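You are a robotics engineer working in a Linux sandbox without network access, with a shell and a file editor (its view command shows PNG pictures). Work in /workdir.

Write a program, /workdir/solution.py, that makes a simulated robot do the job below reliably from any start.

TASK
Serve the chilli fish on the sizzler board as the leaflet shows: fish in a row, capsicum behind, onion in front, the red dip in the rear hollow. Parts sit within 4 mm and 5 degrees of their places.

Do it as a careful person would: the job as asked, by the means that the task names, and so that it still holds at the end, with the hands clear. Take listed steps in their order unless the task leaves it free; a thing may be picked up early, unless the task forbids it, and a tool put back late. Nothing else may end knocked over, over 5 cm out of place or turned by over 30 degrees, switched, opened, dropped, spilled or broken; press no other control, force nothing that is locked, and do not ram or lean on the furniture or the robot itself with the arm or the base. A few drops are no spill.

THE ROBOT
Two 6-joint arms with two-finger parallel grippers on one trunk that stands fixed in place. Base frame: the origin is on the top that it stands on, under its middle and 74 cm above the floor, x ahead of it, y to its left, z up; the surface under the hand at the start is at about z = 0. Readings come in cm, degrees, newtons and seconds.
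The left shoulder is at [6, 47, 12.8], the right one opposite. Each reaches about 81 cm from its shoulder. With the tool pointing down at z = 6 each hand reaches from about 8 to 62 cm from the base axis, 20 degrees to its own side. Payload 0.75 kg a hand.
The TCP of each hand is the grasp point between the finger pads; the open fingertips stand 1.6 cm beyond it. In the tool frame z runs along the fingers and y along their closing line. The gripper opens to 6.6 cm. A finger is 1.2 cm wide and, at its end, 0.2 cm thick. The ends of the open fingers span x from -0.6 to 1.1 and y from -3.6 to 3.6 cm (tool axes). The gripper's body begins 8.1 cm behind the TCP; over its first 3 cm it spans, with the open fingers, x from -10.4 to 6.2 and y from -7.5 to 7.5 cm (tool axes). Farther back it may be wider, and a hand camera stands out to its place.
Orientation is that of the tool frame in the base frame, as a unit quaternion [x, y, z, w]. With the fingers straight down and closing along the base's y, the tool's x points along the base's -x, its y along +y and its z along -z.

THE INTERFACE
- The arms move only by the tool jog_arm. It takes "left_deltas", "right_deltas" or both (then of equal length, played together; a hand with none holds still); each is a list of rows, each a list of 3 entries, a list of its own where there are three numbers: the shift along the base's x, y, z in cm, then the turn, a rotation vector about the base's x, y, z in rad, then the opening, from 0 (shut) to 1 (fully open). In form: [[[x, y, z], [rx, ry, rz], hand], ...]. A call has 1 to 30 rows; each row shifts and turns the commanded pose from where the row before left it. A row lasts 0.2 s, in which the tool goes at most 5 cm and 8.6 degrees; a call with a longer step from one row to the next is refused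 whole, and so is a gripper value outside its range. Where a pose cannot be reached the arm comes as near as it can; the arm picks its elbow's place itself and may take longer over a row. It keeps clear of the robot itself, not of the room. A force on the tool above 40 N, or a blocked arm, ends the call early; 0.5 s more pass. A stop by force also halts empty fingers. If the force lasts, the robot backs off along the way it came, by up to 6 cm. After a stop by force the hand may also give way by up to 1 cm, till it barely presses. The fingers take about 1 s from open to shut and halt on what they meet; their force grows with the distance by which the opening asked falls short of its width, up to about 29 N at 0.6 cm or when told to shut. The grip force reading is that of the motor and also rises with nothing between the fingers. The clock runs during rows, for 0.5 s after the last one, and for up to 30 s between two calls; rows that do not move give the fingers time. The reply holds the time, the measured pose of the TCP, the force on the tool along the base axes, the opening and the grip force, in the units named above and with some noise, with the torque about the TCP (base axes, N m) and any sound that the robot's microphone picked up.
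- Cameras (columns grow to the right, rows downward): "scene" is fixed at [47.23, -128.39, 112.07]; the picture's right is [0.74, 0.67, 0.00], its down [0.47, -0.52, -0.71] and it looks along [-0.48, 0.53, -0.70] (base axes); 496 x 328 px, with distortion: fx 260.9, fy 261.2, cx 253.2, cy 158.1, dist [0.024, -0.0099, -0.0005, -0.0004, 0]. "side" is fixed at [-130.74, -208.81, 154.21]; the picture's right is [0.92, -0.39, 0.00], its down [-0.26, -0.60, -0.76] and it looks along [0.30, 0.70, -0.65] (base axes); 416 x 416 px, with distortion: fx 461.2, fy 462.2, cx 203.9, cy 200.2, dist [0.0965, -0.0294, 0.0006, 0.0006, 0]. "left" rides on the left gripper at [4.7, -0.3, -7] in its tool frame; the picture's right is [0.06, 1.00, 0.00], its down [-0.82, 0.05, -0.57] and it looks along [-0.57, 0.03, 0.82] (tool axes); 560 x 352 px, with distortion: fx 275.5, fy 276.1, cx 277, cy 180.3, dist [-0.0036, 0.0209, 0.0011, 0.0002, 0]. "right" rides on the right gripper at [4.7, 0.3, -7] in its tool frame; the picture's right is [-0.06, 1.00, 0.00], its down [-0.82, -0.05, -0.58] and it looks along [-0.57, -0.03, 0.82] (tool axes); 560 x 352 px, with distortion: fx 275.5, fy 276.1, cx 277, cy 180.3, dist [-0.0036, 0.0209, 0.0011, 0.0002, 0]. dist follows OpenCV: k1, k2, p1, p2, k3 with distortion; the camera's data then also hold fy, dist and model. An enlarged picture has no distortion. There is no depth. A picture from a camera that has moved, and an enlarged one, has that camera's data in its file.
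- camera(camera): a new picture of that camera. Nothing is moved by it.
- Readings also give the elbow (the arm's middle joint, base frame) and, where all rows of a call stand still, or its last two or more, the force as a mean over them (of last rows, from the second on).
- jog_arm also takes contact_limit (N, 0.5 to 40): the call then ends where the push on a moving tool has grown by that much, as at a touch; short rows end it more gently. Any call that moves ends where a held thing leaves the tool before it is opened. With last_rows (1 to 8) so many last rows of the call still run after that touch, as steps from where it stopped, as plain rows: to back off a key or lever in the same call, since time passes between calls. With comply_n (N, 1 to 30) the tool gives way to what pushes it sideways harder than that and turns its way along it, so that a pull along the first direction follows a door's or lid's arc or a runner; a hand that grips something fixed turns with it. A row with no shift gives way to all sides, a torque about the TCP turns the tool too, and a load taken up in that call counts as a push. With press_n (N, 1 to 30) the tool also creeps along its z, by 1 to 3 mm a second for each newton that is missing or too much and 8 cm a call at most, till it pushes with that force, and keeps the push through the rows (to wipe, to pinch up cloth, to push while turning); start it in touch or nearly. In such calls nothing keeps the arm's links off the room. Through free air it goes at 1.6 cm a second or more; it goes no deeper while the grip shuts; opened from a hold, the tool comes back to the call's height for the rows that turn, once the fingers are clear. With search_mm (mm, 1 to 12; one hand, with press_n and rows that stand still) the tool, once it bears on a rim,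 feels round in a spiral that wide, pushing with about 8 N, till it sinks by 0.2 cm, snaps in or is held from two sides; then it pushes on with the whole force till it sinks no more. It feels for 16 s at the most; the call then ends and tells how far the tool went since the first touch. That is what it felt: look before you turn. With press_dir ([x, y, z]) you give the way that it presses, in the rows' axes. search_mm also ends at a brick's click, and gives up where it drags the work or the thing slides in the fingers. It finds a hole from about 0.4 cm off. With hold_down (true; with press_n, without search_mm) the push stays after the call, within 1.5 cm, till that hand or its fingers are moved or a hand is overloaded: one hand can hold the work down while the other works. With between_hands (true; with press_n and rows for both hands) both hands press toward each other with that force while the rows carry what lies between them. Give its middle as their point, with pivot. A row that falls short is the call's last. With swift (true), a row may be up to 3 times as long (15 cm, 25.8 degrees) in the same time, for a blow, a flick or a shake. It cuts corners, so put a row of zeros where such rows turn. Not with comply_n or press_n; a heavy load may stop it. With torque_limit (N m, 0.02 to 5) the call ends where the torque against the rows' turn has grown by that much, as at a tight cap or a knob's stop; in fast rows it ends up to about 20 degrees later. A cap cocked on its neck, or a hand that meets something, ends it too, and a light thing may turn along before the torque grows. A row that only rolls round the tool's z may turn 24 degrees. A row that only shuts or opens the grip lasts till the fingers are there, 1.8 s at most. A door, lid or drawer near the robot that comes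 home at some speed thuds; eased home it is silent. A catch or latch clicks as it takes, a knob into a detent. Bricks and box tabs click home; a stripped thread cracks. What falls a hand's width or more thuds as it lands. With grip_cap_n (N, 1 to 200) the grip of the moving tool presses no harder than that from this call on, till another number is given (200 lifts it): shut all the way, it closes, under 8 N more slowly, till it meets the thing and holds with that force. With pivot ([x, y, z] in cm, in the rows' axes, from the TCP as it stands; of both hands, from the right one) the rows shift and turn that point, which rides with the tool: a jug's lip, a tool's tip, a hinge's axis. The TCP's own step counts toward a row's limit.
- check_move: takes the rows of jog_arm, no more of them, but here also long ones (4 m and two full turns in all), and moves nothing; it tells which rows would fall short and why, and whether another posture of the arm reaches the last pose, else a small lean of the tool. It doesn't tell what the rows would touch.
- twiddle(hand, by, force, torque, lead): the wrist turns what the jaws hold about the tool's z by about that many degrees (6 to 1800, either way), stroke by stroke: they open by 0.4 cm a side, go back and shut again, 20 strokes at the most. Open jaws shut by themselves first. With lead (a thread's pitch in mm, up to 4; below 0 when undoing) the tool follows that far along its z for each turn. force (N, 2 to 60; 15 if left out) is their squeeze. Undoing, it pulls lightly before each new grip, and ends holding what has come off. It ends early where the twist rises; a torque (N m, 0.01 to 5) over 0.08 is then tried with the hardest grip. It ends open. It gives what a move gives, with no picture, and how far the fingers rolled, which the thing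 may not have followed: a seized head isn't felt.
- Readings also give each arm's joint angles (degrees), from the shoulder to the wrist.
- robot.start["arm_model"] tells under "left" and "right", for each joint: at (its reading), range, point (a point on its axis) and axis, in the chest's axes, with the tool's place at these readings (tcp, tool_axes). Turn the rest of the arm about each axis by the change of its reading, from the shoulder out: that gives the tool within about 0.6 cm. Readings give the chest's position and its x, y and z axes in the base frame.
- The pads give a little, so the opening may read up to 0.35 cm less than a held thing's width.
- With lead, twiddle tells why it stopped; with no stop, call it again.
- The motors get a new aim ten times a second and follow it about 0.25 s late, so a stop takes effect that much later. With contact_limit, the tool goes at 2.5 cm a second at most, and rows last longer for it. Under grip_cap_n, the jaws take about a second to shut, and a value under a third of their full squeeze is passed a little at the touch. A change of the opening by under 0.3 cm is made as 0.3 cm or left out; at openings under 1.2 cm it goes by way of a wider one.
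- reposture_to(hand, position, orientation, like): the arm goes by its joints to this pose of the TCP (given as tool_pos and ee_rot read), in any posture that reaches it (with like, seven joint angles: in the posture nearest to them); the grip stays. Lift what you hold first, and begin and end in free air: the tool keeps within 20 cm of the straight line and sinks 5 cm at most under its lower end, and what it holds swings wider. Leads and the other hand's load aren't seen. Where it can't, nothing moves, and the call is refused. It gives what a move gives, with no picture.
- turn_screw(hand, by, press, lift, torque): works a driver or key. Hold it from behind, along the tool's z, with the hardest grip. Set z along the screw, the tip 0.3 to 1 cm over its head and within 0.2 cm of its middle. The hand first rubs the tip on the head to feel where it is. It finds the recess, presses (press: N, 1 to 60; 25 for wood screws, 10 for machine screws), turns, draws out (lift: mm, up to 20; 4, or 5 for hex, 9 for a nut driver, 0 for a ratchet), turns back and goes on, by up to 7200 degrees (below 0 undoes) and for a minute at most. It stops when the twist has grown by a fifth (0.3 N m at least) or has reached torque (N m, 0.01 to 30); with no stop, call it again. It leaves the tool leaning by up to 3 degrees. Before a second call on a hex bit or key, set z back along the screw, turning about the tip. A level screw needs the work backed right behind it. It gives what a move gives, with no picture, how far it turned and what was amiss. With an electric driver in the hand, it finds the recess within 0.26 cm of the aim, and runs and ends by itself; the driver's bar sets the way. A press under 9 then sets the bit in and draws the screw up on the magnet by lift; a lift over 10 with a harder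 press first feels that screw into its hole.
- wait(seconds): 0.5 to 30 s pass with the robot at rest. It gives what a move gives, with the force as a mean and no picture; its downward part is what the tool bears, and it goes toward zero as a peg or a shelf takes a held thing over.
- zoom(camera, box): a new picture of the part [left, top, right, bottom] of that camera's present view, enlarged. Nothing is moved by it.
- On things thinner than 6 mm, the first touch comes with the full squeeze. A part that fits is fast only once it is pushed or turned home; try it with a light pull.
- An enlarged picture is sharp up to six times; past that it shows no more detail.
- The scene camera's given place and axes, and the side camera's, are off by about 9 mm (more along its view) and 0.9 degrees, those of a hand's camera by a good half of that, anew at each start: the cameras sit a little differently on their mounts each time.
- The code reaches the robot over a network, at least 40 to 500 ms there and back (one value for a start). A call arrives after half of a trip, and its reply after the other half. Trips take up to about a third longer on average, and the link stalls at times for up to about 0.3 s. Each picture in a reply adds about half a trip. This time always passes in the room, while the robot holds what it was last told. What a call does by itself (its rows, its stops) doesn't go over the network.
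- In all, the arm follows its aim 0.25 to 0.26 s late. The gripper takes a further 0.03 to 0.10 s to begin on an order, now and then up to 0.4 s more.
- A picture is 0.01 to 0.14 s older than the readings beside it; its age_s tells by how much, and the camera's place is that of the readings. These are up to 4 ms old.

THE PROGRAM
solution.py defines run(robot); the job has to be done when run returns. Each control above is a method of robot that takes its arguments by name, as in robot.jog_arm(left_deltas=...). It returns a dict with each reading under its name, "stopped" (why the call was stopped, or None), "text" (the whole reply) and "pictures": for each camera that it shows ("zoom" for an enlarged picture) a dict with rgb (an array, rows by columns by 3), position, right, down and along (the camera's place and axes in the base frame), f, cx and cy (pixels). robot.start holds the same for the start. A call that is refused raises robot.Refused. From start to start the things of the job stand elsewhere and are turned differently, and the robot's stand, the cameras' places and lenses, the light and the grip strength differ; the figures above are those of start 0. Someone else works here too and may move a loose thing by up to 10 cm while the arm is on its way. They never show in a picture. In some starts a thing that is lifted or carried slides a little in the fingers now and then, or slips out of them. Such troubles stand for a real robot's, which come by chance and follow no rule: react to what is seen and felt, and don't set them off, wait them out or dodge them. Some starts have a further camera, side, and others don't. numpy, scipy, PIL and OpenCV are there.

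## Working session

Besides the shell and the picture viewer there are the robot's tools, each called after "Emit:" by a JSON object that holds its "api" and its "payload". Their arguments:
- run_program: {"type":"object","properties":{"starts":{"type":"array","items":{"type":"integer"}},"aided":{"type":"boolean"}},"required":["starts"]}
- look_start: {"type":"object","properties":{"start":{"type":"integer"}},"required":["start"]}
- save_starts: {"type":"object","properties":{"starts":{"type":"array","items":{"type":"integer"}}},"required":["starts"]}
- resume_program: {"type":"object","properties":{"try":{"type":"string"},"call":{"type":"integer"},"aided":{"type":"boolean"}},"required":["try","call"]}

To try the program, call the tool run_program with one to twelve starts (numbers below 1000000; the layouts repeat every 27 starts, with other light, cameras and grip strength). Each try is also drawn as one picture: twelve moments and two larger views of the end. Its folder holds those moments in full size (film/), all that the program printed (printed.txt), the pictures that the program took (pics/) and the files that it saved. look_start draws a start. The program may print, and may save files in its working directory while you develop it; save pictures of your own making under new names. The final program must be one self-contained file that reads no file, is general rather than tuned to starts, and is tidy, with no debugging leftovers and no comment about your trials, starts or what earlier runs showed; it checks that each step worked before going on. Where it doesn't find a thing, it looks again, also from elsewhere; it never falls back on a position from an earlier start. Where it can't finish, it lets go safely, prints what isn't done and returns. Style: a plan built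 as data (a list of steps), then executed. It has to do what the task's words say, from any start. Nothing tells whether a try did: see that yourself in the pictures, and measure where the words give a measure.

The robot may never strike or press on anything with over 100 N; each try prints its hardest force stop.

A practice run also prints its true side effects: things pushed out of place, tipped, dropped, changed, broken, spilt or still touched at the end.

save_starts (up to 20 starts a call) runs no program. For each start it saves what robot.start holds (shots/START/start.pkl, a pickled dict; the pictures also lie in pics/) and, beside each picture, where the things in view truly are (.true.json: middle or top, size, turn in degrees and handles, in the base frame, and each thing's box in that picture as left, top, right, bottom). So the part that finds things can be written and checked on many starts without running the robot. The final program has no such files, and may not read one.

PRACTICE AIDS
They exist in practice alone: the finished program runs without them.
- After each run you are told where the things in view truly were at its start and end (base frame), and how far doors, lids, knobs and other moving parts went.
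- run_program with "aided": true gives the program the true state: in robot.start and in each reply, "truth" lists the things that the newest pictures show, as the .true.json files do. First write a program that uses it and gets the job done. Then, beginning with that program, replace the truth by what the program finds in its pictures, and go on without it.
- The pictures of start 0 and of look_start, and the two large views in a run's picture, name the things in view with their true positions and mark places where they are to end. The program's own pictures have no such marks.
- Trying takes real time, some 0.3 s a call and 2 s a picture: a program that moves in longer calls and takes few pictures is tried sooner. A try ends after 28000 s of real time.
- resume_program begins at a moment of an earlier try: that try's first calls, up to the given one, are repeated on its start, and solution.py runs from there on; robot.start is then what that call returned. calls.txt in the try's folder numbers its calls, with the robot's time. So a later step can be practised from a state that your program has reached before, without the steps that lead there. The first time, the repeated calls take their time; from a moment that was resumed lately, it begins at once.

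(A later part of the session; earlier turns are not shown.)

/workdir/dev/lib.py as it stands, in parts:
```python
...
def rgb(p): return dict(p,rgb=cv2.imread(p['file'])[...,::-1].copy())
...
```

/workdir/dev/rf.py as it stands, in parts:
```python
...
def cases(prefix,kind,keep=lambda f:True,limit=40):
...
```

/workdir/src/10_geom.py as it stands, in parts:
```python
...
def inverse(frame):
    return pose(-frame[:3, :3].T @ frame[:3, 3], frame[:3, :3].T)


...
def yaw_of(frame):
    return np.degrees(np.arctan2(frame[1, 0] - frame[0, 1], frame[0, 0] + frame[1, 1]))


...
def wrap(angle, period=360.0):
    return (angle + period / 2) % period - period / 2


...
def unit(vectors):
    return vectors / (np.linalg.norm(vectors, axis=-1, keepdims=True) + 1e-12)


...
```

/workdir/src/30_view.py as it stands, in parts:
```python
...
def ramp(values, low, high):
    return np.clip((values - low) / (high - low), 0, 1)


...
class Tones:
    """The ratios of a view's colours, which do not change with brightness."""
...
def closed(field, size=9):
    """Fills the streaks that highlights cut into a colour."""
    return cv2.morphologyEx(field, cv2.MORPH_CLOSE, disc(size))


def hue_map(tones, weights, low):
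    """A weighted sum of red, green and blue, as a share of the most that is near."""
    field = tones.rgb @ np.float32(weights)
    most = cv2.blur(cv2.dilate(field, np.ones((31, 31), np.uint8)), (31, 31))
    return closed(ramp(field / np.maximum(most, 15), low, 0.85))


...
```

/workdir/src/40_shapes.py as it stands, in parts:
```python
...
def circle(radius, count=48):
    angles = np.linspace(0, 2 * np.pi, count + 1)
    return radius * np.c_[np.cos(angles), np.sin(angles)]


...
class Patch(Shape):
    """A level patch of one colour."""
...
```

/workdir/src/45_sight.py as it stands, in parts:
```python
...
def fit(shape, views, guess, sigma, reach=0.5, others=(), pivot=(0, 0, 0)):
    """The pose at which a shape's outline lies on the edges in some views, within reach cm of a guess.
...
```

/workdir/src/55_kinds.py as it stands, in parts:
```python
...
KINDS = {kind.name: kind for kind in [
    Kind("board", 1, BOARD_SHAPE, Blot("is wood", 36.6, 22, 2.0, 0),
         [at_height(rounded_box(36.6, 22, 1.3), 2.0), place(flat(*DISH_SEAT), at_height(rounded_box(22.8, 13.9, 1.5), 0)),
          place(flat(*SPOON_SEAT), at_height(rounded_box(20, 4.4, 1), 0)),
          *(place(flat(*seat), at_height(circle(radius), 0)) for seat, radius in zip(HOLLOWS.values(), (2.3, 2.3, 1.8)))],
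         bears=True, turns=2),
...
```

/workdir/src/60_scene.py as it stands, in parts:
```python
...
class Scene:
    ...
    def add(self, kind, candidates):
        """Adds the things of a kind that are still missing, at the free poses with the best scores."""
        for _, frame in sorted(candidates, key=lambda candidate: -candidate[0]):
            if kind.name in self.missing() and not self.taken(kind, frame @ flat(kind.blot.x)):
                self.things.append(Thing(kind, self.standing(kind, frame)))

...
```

```bash
cd /workdir && cat dev/lib.py; sed -n 175,217p src/30_view.py; grep -l "fits.pkl\|views_of" dev/*.py | tr '\n' ' '; du -sh runs; df -h /workdir | tail -1
```

```text
import glob,pickle,json,sys,time
for f in sorted(glob.glob('/workdir/src/[1-8]*.py')): exec(compile(open(f).read(),f,'exec'))
np.set_printoptions(precision=2,suppress=True,linewidth=170)
from an import load
class Fake:
    def __init__(s,start): s.start=start
def rgb(p): return dict(p,rgb=cv2.imread(p['file'])[...,::-1].copy())
def mkview(e,arms,h=None):
    h=h or e['kw']['camera'];a=arms[h];a.read(e.get('state',e['out']));P=e['out']['pictures'];v=View(rgb(P.get('zoom') or P[h]),a);v.file=(P.get('zoom') or P[h])['file'];v.tag=e['tag'];return v
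def mkarms(log):
    r=Fake(log[0]['out']);return {h:Arm(r,h) for h in('left','right')}
def img(v,gamma=.8): return (255*(np.clip(v.pixels[...,::-1],0,255)/255)**gamma).astype(np.uint8).copy()
def grid(ims,cols,out='pics/m.png',sc=1):
    h=max(i.shape[0] for i in ims);w=max(i.shape[1] for i in ims);M=np.zeros(((len(ims)+cols-1)//cols*h,cols*w,3),np.uint8)
    for k,i in enumerate(ims): M[k//cols*h:k//cols*h+i.shape[0],k%cols*w:k%cols*w+i.shape[1]]=i if i.ndim==3 else i[...,None]
    cv2.imwrite(out,cv2.resize(M,None,fx=sc,fy=sc,interpolation=cv2.INTER_AREA))
def dots(im,uv,c=(0,255,0),k=1):
    for p in uv:
        if abs(p).max()<5000: cv2.circle(im,(int(round((p[0]+.5)*k-.5)),int(round((p[1]+.5)*k-.5))),1 if k>1 else 0,c,-1)
def recal(run):
    """arms calibrated offline + all views (cached calibration)"""
    import os
    log=load(run);arms=mkarms(log)
    E=[e for e in log[1:] if e['call'] in('camera','zoom') and e['kw']['camera'] in arms]
    V=[mkview(e,arms) for e in E]
    f=run+'/cal.pkl'
    if not os.path.exists(f):
        C=[v for v in V if v.tag in('survey','calib',None)]
        for a in arms.values(): calibrate_mount(a,[v for v in C if v.arm is a][:6])
        for v in C: v.update()
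        b,sc=Overhead(C,'wood',2).find(36.6,22,range(-120,-59,3),1)[0]
        b,sh=calibrate_joints(C,b)
        pickle.dump(({h:(a.mount,a.bias) for h,a in arms.items()},b),open(f,'wb'))
    c,b=pickle.load(open(f,'rb'))
    for h,a in arms.items(): a.mount,a.bias=c[h]
    for v,e in zip(V,E): v.update();v.e=e
    return log,arms,V,b
def topview(v,frame,hx,hy,z,s=30,gamma=.7):
    x,y=np.meshgrid(np.arange(-hx,hx,1/s),-np.arange(-hy,hy,1/s))
    P=place(frame,np.stack([x,y,0*x+z],-1));uv=v.project(P).astype(np.float32)
    return cv2.remap(img(v,gamma),uv[...,0],uv[...,1],cv2.INTER_CUBIC)
def tpose(t,foot=False): return flat(*t['centre'][:2],t['foot_top_z'][0] if foot else t['centre'][2],t['yaw'])
def plot(x,Y,w=1300,h=230,lim=None):
    Y=np.array(Y,float).reshape(len(x),-1);im=np.full((h,w,3),255,np.uint8);lo,hi=lim or (Y.min()-1e-3,Y.max()+1e-3);x=np.array(x,float)
    X=40+(x-x.min())/(np.ptp(x)+1e-9)*(w-50);f=lambda y:h-15-(y-lo)/(hi-lo)*(h-25)
    st=10**np.floor(np.log10((hi-lo)/2.5));st*=1 if (hi-lo)/st<12 else 2
    for t in np.arange(np.ceil(lo/st),hi/st)*st: cv2.line(im,(40,int(f(t))),(w,int(f(t))),(220,220,220));cv2.putText(im,'%g'%round(t,3),(0,int(f(t))+4),0,.35,(0,0,0))
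    for t in np.linspace(x.min(),x.max(),12): cv2.putText(im,'%.4g'%t,(int(30+(t-x.min())/(np.ptp(x)+1e-9)*(w-50)),h-2),0,.35,(0,0,0))
    for y,c in zip(Y.T,[(0,0,255),(0,150,0),(255,0,0),(0,150,200),(200,0,200),(0,0,0)]):
        for a,b in zip(X,f(y)): cv2.circle(im,(int(a),int(np.clip(b,-5,h+5))),2,c,-1)
    return im
    "light": lambda tones: tones.light,
    # Maps that tell the kinds of things apart.
    "is wood": lambda tones: ramp(wood_map(tones), 0, 0.85),
    "is tray": tray_map,
    "is leaf": lambda tones: band(tones.pink, -0.7, -0.08, 0.03),
    "is fish": lambda tones: closed(ramp(tones.pink, 0.25, 0.35) * ramp(tones.yellow, 0.0, 0.1), 5),
    "is capsicum": lambda tones: closed(ramp(-tones.pink, 0.23, 0.42), 5),
    "is onion": onion_map,
    "is chilli": lambda tones: ramp(tones.pink, 0.7, 0.85) * ramp(tones.yellow, 0.0, 0.1),
    "is soy": lambda tones: deep_map(tones.light) * band(tones.pink, 0.1, 0.45),
    "is lime": lambda tones: closed(band(tones.pink, -1.0, -0.12, 0.03), 5),
    "is handle": lambda tones: deep_map(-steel_map(tones)) * band(tones.pink, -0.15, 0.15),
    "is cloth": lambda tones: ramp(tones.yellow, 0.6, 0.8) * band(tones.pink, -0.7, 0.2),
}


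def find_edges(view, field, points, normals, reach, blocked=None):
    """Seeks where a map falls off along the normals. Gives which points are in view, which were found, and where."""
    pixels = view.project(points)
    steps = np.arange(-reach - 1, reach + 1.01, 0.5)
    lines = pixels[:, None] + steps[:, None] * normals[:, None]
    covered = sample(view.hidden if blocked is None else blocked, lines, 1) > 0.05
    fall = -np.gradient(sample(field, lines), axis=1) * 2
    fall[ndimage.maximum_filter1d(covered, 3, axis=1)] = 0
    best = (fall * (1 - 0.5 * np.abs(steps) / (reach + 1))).argmax(1)
    rows = np.arange(len(best))
    peak = fall[rows, best]
    weights = np.clip(fall - 0.5 * peak[:, None], 0, None) * (np.abs(steps - steps[best, None]) < 3)
    shift = (weights * steps).sum(1) / (weights.sum(1) + 1e-9)
    near_cover = ndimage.maximum_filter1d(covered, 7, axis=1)
    visible = ~near_cover[:, len(steps) // 2]
    found = (peak > 0.06) & ~near_cover[rows, best] & (best > 0) & (best < len(steps) - 1)
    return visible, found, pixels + shift[:, None] * normals


def robust_step(jacobian, errors, scale, prior_errors, prior_sigma):
    """One Gauss-Newton step that discounts pixel errors beyond scale and keeps near a prior."""
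    weights = 1 / (1 + (errors / scale) ** 2) / max(scale, 1.5) ** 2
    stiffness = 1 / np.asarray(prior_sigma, float) ** 2
    normal = jacobian.T @ (jacobian * weights[:, None]) + np.diag(stiffness)
    return -np.linalg.solve(normal, jacobian.T @ (weights * errors) + stiffness * prior_errors)


dev/ac.py dev/d11.py dev/d12.py dev/d16.py dev/d17.py dev/dbg.py dev/e4.py dev/rf.py dev/show.py dev/sm.py dev/sp3.py dev/sv.py dev/x4.py dev/x5.py dev/x6.py dev/y5.py dev/y6.py dev/y7.py dev/z2.py dev/z4.py dev/z5.py 6.4G	runs
/dev/vda        252G  7.9G   74G  10% /
```

```bash
cd /workdir && cat dev/rf.py; cat dev/z5.py | head -40
```

```text
from show import *
import lib
def true_of(log,i,name,near,B):
    T=log[i]['out'].get('truth') or [];b=None
    for e in log[i::-1]:
        c=[t for t in e['out'].get('truth') or [] if 'board' in t['name']]
        if c: b=c[0];break
    C=[t for t in T if name in t['name']]
    if not C: return None
    M=B@inverse(flat(*b['centre'][:2],0,b['yaw']));t=min(C,key=lambda t:np.linalg.norm(place(M,t['centre'])[:2]-near[:2]))
    return M@flat(*t['centre'][:2],t['foot_top_z'][0],t['yaw']),t
def cases(prefix,kind,keep=lambda f:True,limit=40):
    for run in sorted(glob.glob('runs/%s*'%prefix)):
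        log,arms,F=views_of(run);B=None;k=0
        for f in F:
            if f['kind']=='board': B=f['guess']
            if f['kind']!=kind or B is None or f.get('trace') or f['sigma'][0]!=.6 or f['reach']<.5 or not keep(f): continue
            r=true_of(log,f['i'],kind,f['guess'][:3,3],B)
            if r is None or apart(r[0],f['guess'])>1.2 or r[1]['tilt']>5: continue
            v=view_at(log,arms,f);m=np.zeros(v.hidden.shape,np.uint8)
            for h in f['others']: cv2.fillConvexPoly(m,np.int32(np.clip(h,-20000,20000)),1)
            v.hidden=np.maximum(v.hidden,cv2.dilate(m,np.ones((5,5),np.uint8)));k+=1
            if k>limit: break
            yield run.split('start')[1],f,v,r[0]
def refit(prefix,kind,variants,keep=lambda f:True,limit=40,show=False):
    R={k:[] for k in variants};sh=KINDS[kind].shape
    for n,f,v,T in cases(prefix,kind,keep,limit):
        t=Tones(v);s='%s:%d z%.1f'%(n,f['i'],T[2,3])
        for k,(fn,fr) in variants.items():
            v.maps={sh.colour:np.float32(fn(t))};sh.fringe=fr;r=fit(sh,[v],f['guess'],f['sigma'],f['reach'],(),f['pivot'])
            d=inverse(T)@r.frame;R[k].append([T[2,3]>1,r.share,*d[:3,3],wrap(yaw_of(d),360/KINDS[kind].turns if KINDS[kind].turns==1 else 1e-3)]);s+=' | '+' '.join('%.2f'%x for x in R[k][-1][1:])
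        if show: print(s)
    for k,x in R.items():
        x=np.array(x)
        for w in (0,1):
            y=x[x[:,0]==w,1:]
            if len(y): print('%-6s'%k,'board' if w else 'tray ',len(y),'share %.2f min %.2f'%(y[:,0].mean(),np.percentile(y[:,0],5)),'mean',y[:,1:].mean(0),'sd',y[:,1:].std(0))
from show import *
import lib
lib.note=lambda *a:None
log,arms,F=views_of('runs/020_start34')
f=[f for f in F if f['i']==490 and f['kind']=='board'][0];v=view_at(log,arms,f)
for r in (.8,.3,1.5): print(r,np.array(fit(BOARD_SHAPE,[v],f['guess'],f['sigma'],r,(),f['pivot'])[1:]))
```

```bash
cd /workdir && cat > dev/w1.py <<'EOF'
from rf import *
def hm(w,low=-.1): return lambda t: hue_map(t,w,low)
def gate(t):
    f=(t.rgb@np.float32((1,-1.6,.6)))*ramp(cv2.dilate(t.pink,np.ones((3,3),np.uint8)),0.05,0.25)
    most = cv2.blur(cv2.dilate(f, np.ones((31, 31), np.uint8)), (31, 31))
    return closed(ramp(f / np.maximum(most, 15), -.1, 0.85))
V={'old':hm((1,-1.6,.6)),'1.9':hm((1,-1.9,.9)),'1.85':hm((1,-1.85,.75)),'2.0':hm((1,-2,.8),-.2),'2.2':hm((1,-2.2,1.2)),'gate':gate}
sh=KINDS['fish'].shape;R={k:[] for k in V}
for p in sys.argv[1:]:
  seen=set()
  for n,f,v,T in cases(p,'fish',limit=400):
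    if (n,f['i']) in seen: continue
    seen.add((n,f['i']))
    z=T[2,3];w=0 if z<1 else 1 if z<1.95 else 2
    if w<2 and f['i']%3: continue
    t=Tones(v);near=np.linalg.norm(v.eye-T[:3,3])<11.5
    for k,fn in V.items():
        v.maps={sh.colour:np.float32(fn(t))};r=fit(sh,[v],f['guess'],f['sigma'],f['reach'],(),f['pivot'])
        d=inverse(T)@r.frame;R[k].append([w,near,r.share,*d[:3,3],wrap(yaw_of(d))])
for w in range(3):
  for near in (0,1):
    for k,x in R.items():
        x=np.array(x);y=x[(x[:,0]==w)&(x[:,1]==near),2:]
        if len(y): print('%-5s'%k,['tray','dish','board'][w],near,len(y),'share',np.percentile(y[:,0],[2,10,50]),'mean',y[:,1:].mean(0),'sd',y[:,1:].std(0))
    print()
EOF
(time python3 dev/w1.py 023_start6 023_start7 > /tmp/a.txt) 2>&1 | grep real & python3 dev/w1.py 023_start5 023_start8 021_start4 > /tmp/b.txt; wait; cat /tmp/a.txt /tmp/b.txt
```

```text
real	0m25.864s
old   tray 0 37 share [0.748 0.837 0.894] mean [-0.133  0.011  0.021  0.093] sd [0.172 0.153 0.027 0.479]
1.9   tray 0 37 share [0.793 0.831 0.897] mean [-0.131  0.011  0.022  0.072] sd [0.172 0.153 0.028 0.504]
1.85  tray 0 37 share [0.8   0.833 0.906] mean [-0.13   0.009  0.002  0.115] sd [0.174 0.154 0.034 0.538]
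2.0   tray 0 37 share [0.803 0.837 0.896] mean [-0.13   0.008 -0.025  0.165] sd [0.174 0.153 0.036 0.562]
2.2   tray 0 37 share [0.806 0.825 0.895] mean [-0.131  0.011  0.016  0.113] sd [0.172 0.153 0.031 0.559]
gate  tray 0 37 share [0.824 0.831 0.908] mean [-0.13   0.006  0.05   0.012] sd [0.172 0.153 0.029 0.492]

old   tray 1 9 share [0.645 0.731 0.819] mean [-0.063 -0.007 -0.007  0.226] sd [0.239 0.193 0.031 0.49 ]
1.9   tray 1 9 share [0.668 0.747 0.825] mean [-0.057 -0.01  -0.     0.211] sd [0.239 0.198 0.037 0.472]
1.85  tray 1 9 share [0.691 0.747 0.835] mean [-0.057 -0.006 -0.031  0.34 ] sd [0.239 0.198 0.038 0.446]
2.0   tray 1 9 share [0.711 0.754 0.807] mean [-0.06   0.004 -0.063  0.508] sd [0.237 0.197 0.041 0.507]
2.2   tray 1 9 share [0.706 0.757 0.831] mean [-0.056 -0.01  -0.007  0.157] sd [0.238 0.2   0.041 0.453]
gate  tray 1 9 share [0.725 0.739 0.825] mean [-0.061 -0.021  0.019  0.324] sd [0.236 0.2   0.045 0.478]

old   dish 0 49 share [0.784 0.837 0.886] mean [-0.021  0.015 -0.023  0.425] sd [0.082 0.052 0.025 0.664]
1.9   dish 0 49 share [0.772 0.797 0.845] mean [-0.023  0.014 -0.048  0.476] sd [0.084 0.054 0.023 0.735]
1.85  dish 0 49 share [0.777 0.8   0.839] mean [-0.023  0.014 -0.06   0.529] sd [0.085 0.055 0.023 0.716]
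2.0   dish 0 49 share [0.768 0.781 0.832] mean [-0.022  0.014 -0.069  0.53 ] sd [0.085 0.057 0.024 0.696]
2.2   dish 0 49 share [0.761 0.775 0.814] mean [-0.023  0.015 -0.072  0.538] sd [0.085 0.056 0.023 0.76 ]
gate  dish 0 49 share [0.753 0.791 0.839] mean [-0.022  0.015 -0.04   0.473] sd [0.082 0.054 0.022 0.736]

old   dish 1 5 share [0.702 0.744 0.823] mean [ 0.031  0.015 -0.06   0.372] sd [0.066 0.053 0.024 0.481]
1.9   dish 1 5 share [0.777 0.782 0.836] mean [ 0.026  0.013 -0.109  0.679] sd [0.071 0.039 0.027 0.465]
1.85  dish 1 5 share [0.766 0.77  0.835] mean [ 0.025  0.014 -0.125  0.76 ] sd [0.072 0.039 0.023 0.497]
2.0   dish 1 5 share [0.739 0.75  0.781] mean [ 0.024  0.013 -0.143  0.771] sd [0.071 0.04  0.021 0.451]
2.2   dish 1 5 share [0.711 0.729 0.773] mean [ 0.017  0.006 -0.152  0.765] sd [0.076 0.04  0.028 0.555]
gate  dish 1 5 share [0.685 0.715 0.781] mean [ 0.021  0.01  -0.112  0.591] sd [0.072 0.043 0.025 0.542]

old   board 0 76 share [0.579 0.671 0.812] mean [ 0.038  0.011  0.013 -0.321] sd [0.084 0.122 0.041 0.761]
1.9   board 0 76 share [0.677 0.751 0.846] mean [ 0.039  0.012  0.009 -0.246] sd [0.083 0.12  0.036 0.703]
1.85  board 0 76 share [0.67  0.732 0.841] mean [ 0.041  0.011  0.002 -0.292] sd [0.081 0.118 0.034 0.649]
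2.0   board 0 76 share [0.693 0.754 0.838] mean [ 0.044  0.012 -0.006 -0.304] sd [0.081 0.116 0.04  0.541]
2.2   board 0 76 share [0.725 0.774 0.855] mean [ 0.04   0.013  0.008 -0.196] sd [0.082 0.119 0.035 0.634]
gate  board 0 76 share [0.649 0.735 0.819] mean [ 0.042  0.001  0.105 -0.449] sd [0.082 0.131 0.039 0.585]

old   board 1 17 share [0.352 0.426 0.585] mean [ 0.017 -0.007 -0.026 -0.519] sd [0.1   0.118 0.063 0.887]
1.9   board 1 17 share [0.458 0.528 0.686] mean [ 0.023  0.005 -0.05  -0.42 ] sd [0.094 0.113 0.059 0.799]
1.85  board 1 17 share [0.461 0.555 0.706] mean [ 0.025  0.009 -0.072 -0.542] sd [0.089 0.108 0.052 0.891]
2.0   board 1 17 share [0.526 0.587 0.74 ] mean [ 0.024  0.015 -0.088 -0.353] sd [0.089 0.104 0.05  0.735]
2.2   board 1 17 share [0.628 0.667 0.752] mean [ 0.023  0.013 -0.064 -0.447] sd [0.089 0.109 0.05  0.834]
gate  board 1 17 share [0.582 0.604 0.688] mean [ 0.029 -0.019  0.039 -0.468] sd [0.091 0.121 0.054 0.62 ]

old   tray 0 70 share [0.762 0.83  0.885] mean [-0.048  0.006 -0.027  0.289] sd [0.179 0.183 0.087 0.504]
1.9   tray 0 70 share [0.794 0.823 0.893] mean [-0.047  0.007 -0.025  0.292] sd [0.179 0.183 0.088 0.506]
1.85  tray 0 70 share [0.795 0.838 0.899] mean [-0.047  0.006 -0.04   0.375] sd [0.179 0.184 0.092 0.508]
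2.0   tray 0 70 share [0.771 0.847 0.892] mean [-0.047  0.006 -0.063  0.431] sd [0.179 0.185 0.094 0.561]
2.2   tray 0 70 share [0.799 0.833 0.895] mean [-0.046  0.007 -0.032  0.319] sd [0.179 0.183 0.09  0.527]
gate  tray 0 70 share [0.793 0.843 0.886] mean [-0.047  0.004  0.009  0.263] sd [0.18  0.183 0.096 0.542]

old   tray 1 20 share [0.679 0.734 0.793] mean [-0.034  0.016 -0.045  0.569] sd [0.185 0.225 0.09  0.646]
1.9   tray 1 20 share [0.712 0.754 0.805] mean [-0.033  0.015 -0.044  0.585] sd [0.184 0.223 0.094 0.652]
1.85  tray 1 20 share [0.735 0.766 0.845] mean [-0.031  0.019 -0.057  0.651] sd [0.183 0.223 0.1   0.695]
2.0   tray 1 20 share [0.722 0.753 0.823] mean [-0.031  0.022 -0.083  0.754] sd [0.184 0.228 0.099 0.739]
2.2   tray 1 20 share [0.718 0.741 0.831] mean [-0.032  0.02  -0.055  0.658] sd [0.183 0.223 0.102 0.692]
gate  tray 1 20 share [0.736 0.755 0.838] mean [-0.034  0.005 -0.006  0.672] sd [0.186 0.215 0.105 0.663]

old   dish 0 89 share [0.745 0.838 0.885] mean [-0.028  0.021 -0.018  0.274] sd [0.057 0.093 0.027 0.582]
1.9   dish 0 89 share [0.692 0.798 0.858] mean [-0.033  0.022 -0.042  0.319] sd [0.057 0.095 0.031 0.615]
1.85  dish 0 89 share [0.693 0.797 0.855] mean [-0.033  0.021 -0.051  0.313] sd [0.057 0.095 0.031 0.627]
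2.0   dish 0 89 share [0.687 0.781 0.847] mean [-0.034  0.021 -0.06   0.328] sd [0.057 0.096 0.032 0.634]
2.2   dish 0 89 share [0.649 0.774 0.834] mean [-0.035  0.024 -0.067  0.451] sd [0.057 0.097 0.034 0.731]
gate  dish 0 89 share [0.671 0.784 0.846] mean [-0.032  0.023 -0.035  0.325] sd [0.057 0.095 0.031 0.698]

old   dish 1 9 share [0.751 0.755 0.809] mean [-0.015  0.018 -0.012 -0.406] sd [0.039 0.09  0.014 0.555]
1.9   dish 1 9 share [0.738 0.743 0.79 ] mean [-0.028  0.035 -0.058 -0.171] sd [0.04  0.092 0.023 0.661]
1.85  dish 1 9 share [0.711 0.725 0.777] mean [-0.027  0.037 -0.072 -0.173] sd [0.04  0.095 0.024 0.715]
2.0   dish 1 9 share [0.691 0.711 0.741] mean [-0.028  0.038 -0.09  -0.168] sd [0.042 0.099 0.032 0.789]
2.2   dish 1 9 share [0.714 0.717 0.728] mean [-0.035  0.046 -0.099 -0.01 ] sd [0.041 0.097 0.024 0.743]
gate  dish 1 9 share [0.685 0.694 0.724] mean [-0.031  0.033 -0.052  0.013] sd [0.043 0.089 0.021 0.738]

old   board 0 110 share [0.665 0.766 0.852] mean [-0.025  0.02   0.015  0.142] sd [0.077 0.117 0.048 0.716]
1.9   board 0 110 share [0.737 0.798 0.87 ] mean [-0.023  0.018  0.017  0.145] sd [0.077 0.117 0.047 0.643]
1.85  board 0 110 share [0.727 0.788 0.866] mean [-0.021  0.017  0.012  0.035] sd [0.076 0.118 0.047 0.621]
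2.0   board 0 110 share [0.741 0.778 0.843] mean [-0.017  0.017  0.01  -0.07 ] sd [0.076 0.118 0.049 0.629]
2.2   board 0 110 share [0.769 0.801 0.868] mean [-0.021  0.018  0.017  0.128] sd [0.077 0.118 0.049 0.604]
gate  board 0 110 share [0.743 0.777 0.838] mean [-0.023  0.011  0.112 -0.007] sd [0.075 0.127 0.052 0.637]

old   board 1 31 share [0.523 0.589 0.719] mean [-0.015 -0.103  0.001 -0.235] sd [0.088 0.149 0.045 0.606]
1.9   board 1 31 share [0.628 0.655 0.769] mean [-0.016 -0.095 -0.013 -0.132] sd [0.084 0.153 0.048 0.524]
1.85  board 1 31 share [0.636 0.674 0.76 ] mean [-0.017 -0.089 -0.028 -0.017] sd [0.084 0.154 0.048 0.541]
2.0   board 1 31 share [0.657 0.68  0.76 ] mean [-0.016 -0.082 -0.039  0.02 ] sd [0.084 0.155 0.045 0.641]
2.2   board 1 31 share [0.659 0.691 0.781] mean [-0.017 -0.087 -0.018 -0.109] sd [0.084 0.156 0.047 0.555]
gate  board 1 31 share [0.584 0.635 0.762] mean [-0.011 -0.129  0.079 -0.149] sd [0.086 0.154 0.036 0.494]
```

```bash
cd /workdir && grep -n "match_outline\|colour_at" src/*.py && sed -n 49,147p src/40_shapes.py && cat > dev/w2.py <<'EOF'
from rf import *
V={'old':(1.935,2.2),'a':(1.97,2.2),'b':(1.97,2.15),'c':(1.99,2.15),'d':(1.99,2.1)}
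R={k:[] for k in V}
for p in sys.argv[1:]:
  seen=set()
  for n,f,v,T in cases(p,'lime',limit=400):
    if (n,f['i']) in seen: continue
    seen.add((n,f['i']))
    w=T[2,3]>1;near=np.linalg.norm(v.eye-T[:3,3])<11.5
    u=unit((T[:3,3]-v.eye)*[1,1,0])
    for k,(r,z) in V.items():
        r=fit(Patch(circle(r),z,'pith',.25),[v],f['guess'],f['sigma'],f['reach'],(),f['pivot'])
        d=r.frame[:3,3]-T[:3,3];R[k].append([w,near,r.share,*d,d@u])
for w in range(2):
  for near in (0,1):
    for k,x in R.items():
        x=np.array(x);y=x[(x[:,0]==w)&(x[:,1]==near),2:]
        if len(y): print('%-5s'%k,['tray','board'][w],near,len(y),'share',np.percentile(y[:,0],[2,10,50]),'mean',y[:,1:].mean(0),'sd',y[:,1:].std(0))
    print()
EOF
python3 dev/w2.py 020 021 022 023
```

```text
src/40_shapes.py:45:    def colour_at(self, frame):
src/40_shapes.py:197:    def colour_at(self, frame):
src/40_shapes.py:201:        parts = (self.top, self.bowl) if self.colour_at(frame) == "grey" else (self.handle,)
src/45_sight.py:7:def match_outline(shape, view, frame, reach, blocked=None):
src/45_sight.py:10:    field = view.colour(shape.colour_at(frame))
src/45_sight.py:36:        matches = [match_outline(shape, view, frame, *rest) for view, *rest in zip(views, reaches, covers)]
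src/45_sight.py:70:        match = match_outline(shape, view, frame, 4, cover(view, others))
src/45_sight.py:73:        self.normals, self.colour = match.normals, shape.colour_at(frame)
src/50_calib.py:45:        matches = [match_outline(BOARD_SHAPE, view, board, reach) for view in views]
class Patch(Shape):
    """A level patch of one colour."""

    def __init__(self, polygon, z, colour, spacing=0.5, fringe=0.0):
        points, tangents = resample(polygon, spacing)
        self.points, self.tangents = at_height(points, z), at_height(tangents, 0)
        self.colour, self.fringe = colour, fringe

    def shown(self, eye):
        return self.points, self.tangents

    def outline(self, view, frame):
        points, tangents = self.shown(place(inverse(frame), view.eye))
        return points, view.normals(place(frame, points), tangents @ frame[:3, :3].T)


class Slab(Patch):
    """An upright slab: of a side that faces the camera, the lower edge bounds it."""

    def shown(self, eye):
        facing = ((eye - self.points) * np.cross(self.tangents, UP)).sum(1) > 0
        return self.points * np.where(facing[:, None], [1, 1, 0], 1), self.tangents


class Leaf(Patch):
    """The cabbage leaf, as far as the dish's wall lets it show."""

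    def shown(self, eye):
        clear = (np.abs(toward_eye(self.points, eye, 2.0)[:, :2]) < [11.0, 6.6]).all(1)
        return self.points[clear], self.tangents[clear]


class Dip(Patch):
    """The surface of a dip, as far as it shows through the mouth of its glass."""
    radius, level, top = 2.43, 2.5, 3.4

    def __init__(self, mouth, colour, fringe):
        super().__init__(circle(self.radius), self.level, colour, 0.3, fringe)
        self.mouth, self.rim = mouth, Patch(circle(mouth), self.top, colour, 0.3)

    def shown(self, eye):
        far = np.hypot(*toward_eye(self.points, eye, self.top)[:, :2].T) < self.mouth
        near = np.hypot(*toward_eye(self.rim.points, eye, self.level)[:, :2].T) < self.radius
        return np.r_[self.points[far], self.rim.points[near]], np.r_[self.tangents[far], self.rim.tangents[near]]


class Skin(Shape):
    """A curved surface of one colour: a grid whose rows run anticlockwise and follow each other upward."""

    def __init__(self, grid, colour, fringe):
        self.points, self.colour, self.fringe = np.reshape(grid, (-1, 3)), colour, fringe
        index = np.arange(len(self.points)).reshape(np.shape(grid)[:2])
        self.faces = np.stack([index[:-1, :-1], index[:-1, 1:], index[1:, 1:], index[1:, :-1]], -1).reshape(-1, 4)

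    def outline(self, view, frame):
        pixels, count = np.clip(view.project(place(frame, self.points)), -2000, 2000), len(self.points)
        first, second = (pixels[self.faces[:, k + 2]] - pixels[self.faces[:, k]] for k in (0, 1))
        faces = self.faces[first[:, 0] * second[:, 1] < first[:, 1] * second[:, 0]]
        mask = np.zeros(view.size[::-1], np.uint8)
        for corners in np.int32(np.round(pixels * 16))[faces]:
            cv2.fillConvexPoly(mask, corners, 1, shift=4)
        start, end = faces.ravel(), np.roll(faces, -1, 1).ravel()
        along = pixels[end] - pixels[start]
        normals = unit(along @ [[0, 1], [-1, 0]])
        keep = ~np.isin(start * count + end, end * count + start) & (np.linalg.norm(along, axis=1) > 0.5)
        keep &= sample(mask, (pixels[start] + pixels[end]) / 2 + 2 * normals, 0) == 0
        return (self.points[start[keep]] + self.points[end[keep]]) / 2, normals[keep]


# A fish piece's radii as shares of an ellipsoid's: 40 round each of 8 latitudes.
FISH_RADII = table("""
    113 120 123 132 138 130 122 120 117 111 104 102 100 101 104 109 115 117 115 114
    111 115 118 114 117 120 121 116 106 109 115 113 114 120 134 132 120 114 110 106
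     97 107 112 114 128 125 116 112 104  98  95  95  92  95  98 100 101 101 100 100
     97  97  97 100 104 105 106 104  98  95  98 100 104 117 125 120 113 105 100  96
     87  92  99 101 105 105 100  98  92  90  90  91  91  93  93  93  97  98  97  94
     89  88  88  90  94  99  98  99  91  88  90  93  97 120 123 106 103  99  93  90
     86  86  92  96  98  97  94  95  92  93  93  96  93  92  94  95  98 100  99 102
     96  90  91  89  98 106 104 103  96  90  92  93  95  99 104 101  95  93  91  87
     87  89  94 100 102 100 100 102 102 102  99  98  91  97 100 101 104 116 113 104
    102  94  94  93 100 114 118 114 108  96  98 100 104 106 103 102  98  95  92  87
     95 102 108 111 109 110 115 120 113 108 107 104  96 100 102 104 110 114 121 119
    103 100  99  99 101 107 110 110 110 104  99 102 109 113 111 105 102 100  98  96
    111 113 115 120 122 126 125 121 115 108 102  99  97 101 105 108 113 118 123 121
    111 109 107 106 104 102 103 103 105 106 102  99 102 107 109 107 109 109 109 110
    105 106 107 108 109 110 110 109 107 104 102 100  98  99 101 103 105 107 110 109
    106 104 103 102 101 100 100 101 102 102 101 100 101 102 103 102 103 104 104 105
""", 40)

LEAF_EDGE = table("""
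     927 -309   918 -192   940 -117   974   83   984  205   959  244   891  303   884  323   882  373   869  394
     847  407   737  427   716  447   690  490   646  510   465  507   315  534   160  544  -176  540  -292  525
    -431  494  -638  497  -667  487  -731  441  -860  427  -885  417  -899  398  -894  306  -942  243  -956  198
    -890 -172  -898 -209  -927 -272  -932 -307  -911 -341  -845 -383  -828 -447  -802 -470  -755 -478  -633 -471
    -595 -478  -518 -509  -463 -517  -152 -497   177 -504   406 -532   488 -533   545 -520   627 -486   731 -479
     776 -469   798 -448   804 -390   812 -376   900 -338
""", 2)


old   tray 0 124 share [0.876 0.925 0.965] mean [ 0.039  0.068  0.016 -0.008] sd [0.205 0.093 0.047 0.19 ]
a     tray 0 124 share [0.854 0.921 0.965] mean [ 0.049  0.064 -0.08   0.009] sd [0.205 0.094 0.051 0.191]
b     tray 0 124 share [0.859 0.921 0.966] mean [ 0.049  0.064 -0.056  0.013] sd [0.205 0.094 0.047 0.191]
c     tray 0 124 share [0.838 0.918 0.965] mean [ 0.053  0.065 -0.112  0.022] sd [0.207 0.095 0.049 0.193]
d     tray 0 124 share [0.853 0.911 0.966] mean [ 0.053  0.065 -0.088  0.025] sd [0.208 0.096 0.045 0.194]

old   tray 1 24 share [0.644 0.793 0.958] mean [ 0.02   0.057 -0.024 -0.02 ] sd [0.176 0.073 0.026 0.177]
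a     tray 1 24 share [0.62  0.788 0.956] mean [ 0.032  0.048 -0.127  0.023] sd [0.174 0.084 0.029 0.18 ]
b     tray 1 24 share [0.622 0.793 0.956] mean [ 0.033  0.046 -0.092  0.03 ] sd [0.175 0.088 0.029 0.18 ]
c     tray 1 24 share [0.626 0.793 0.958] mean [ 0.039  0.042 -0.153  0.055] sd [0.182 0.097 0.033 0.186]
d     tray 1 24 share [0.63 0.79 0.96] mean [ 0.04   0.041 -0.116  0.061] sd [0.184 0.1   0.033 0.188]

old   board 0 97 share [0.904 0.933 0.976] mean [ 0.018  0.052  0.182 -0.014] sd [0.099 0.061 0.073 0.094]
a     board 0 97 share [0.929 0.952 0.984] mean [ 0.021  0.053  0.082 -0.007] sd [0.097 0.061 0.074 0.092]
b     board 0 97 share [0.925 0.949 0.983] mean [ 0.021  0.053  0.104 -0.006] sd [0.097 0.061 0.074 0.092]
c     board 0 97 share [0.932 0.957 0.985] mean [ 0.022  0.054  0.046 -0.003] sd [0.096 0.061 0.075 0.091]
d     board 0 97 share [0.93  0.956 0.985] mean [ 0.022  0.054  0.068 -0.002] sd [0.096 0.062 0.076 0.091]

old   board 1 2 share [0.918 0.922 0.944] mean [ 0.189 -0.032  0.292 -0.116] sd [0.082 0.059 0.01  0.153]
a     board 1 2 share [0.895 0.901 0.933] mean [ 0.181 -0.034  0.188 -0.057] sd [0.045 0.014 0.014 0.149]
b     board 1 2 share [0.916 0.921 0.944] mean [ 0.181 -0.036  0.227 -0.05 ] sd [0.04  0.008 0.013 0.15 ]
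c     board 1 2 share [0.889 0.896 0.929] mean [ 0.176 -0.037  0.168 -0.016] sd [0.017 0.015 0.016 0.148]
d     board 1 2 share [0.907 0.913 0.938] mean [ 0.176 -0.038  0.205 -0.01 ] sd [0.013 0.021 0.015 0.149]
```

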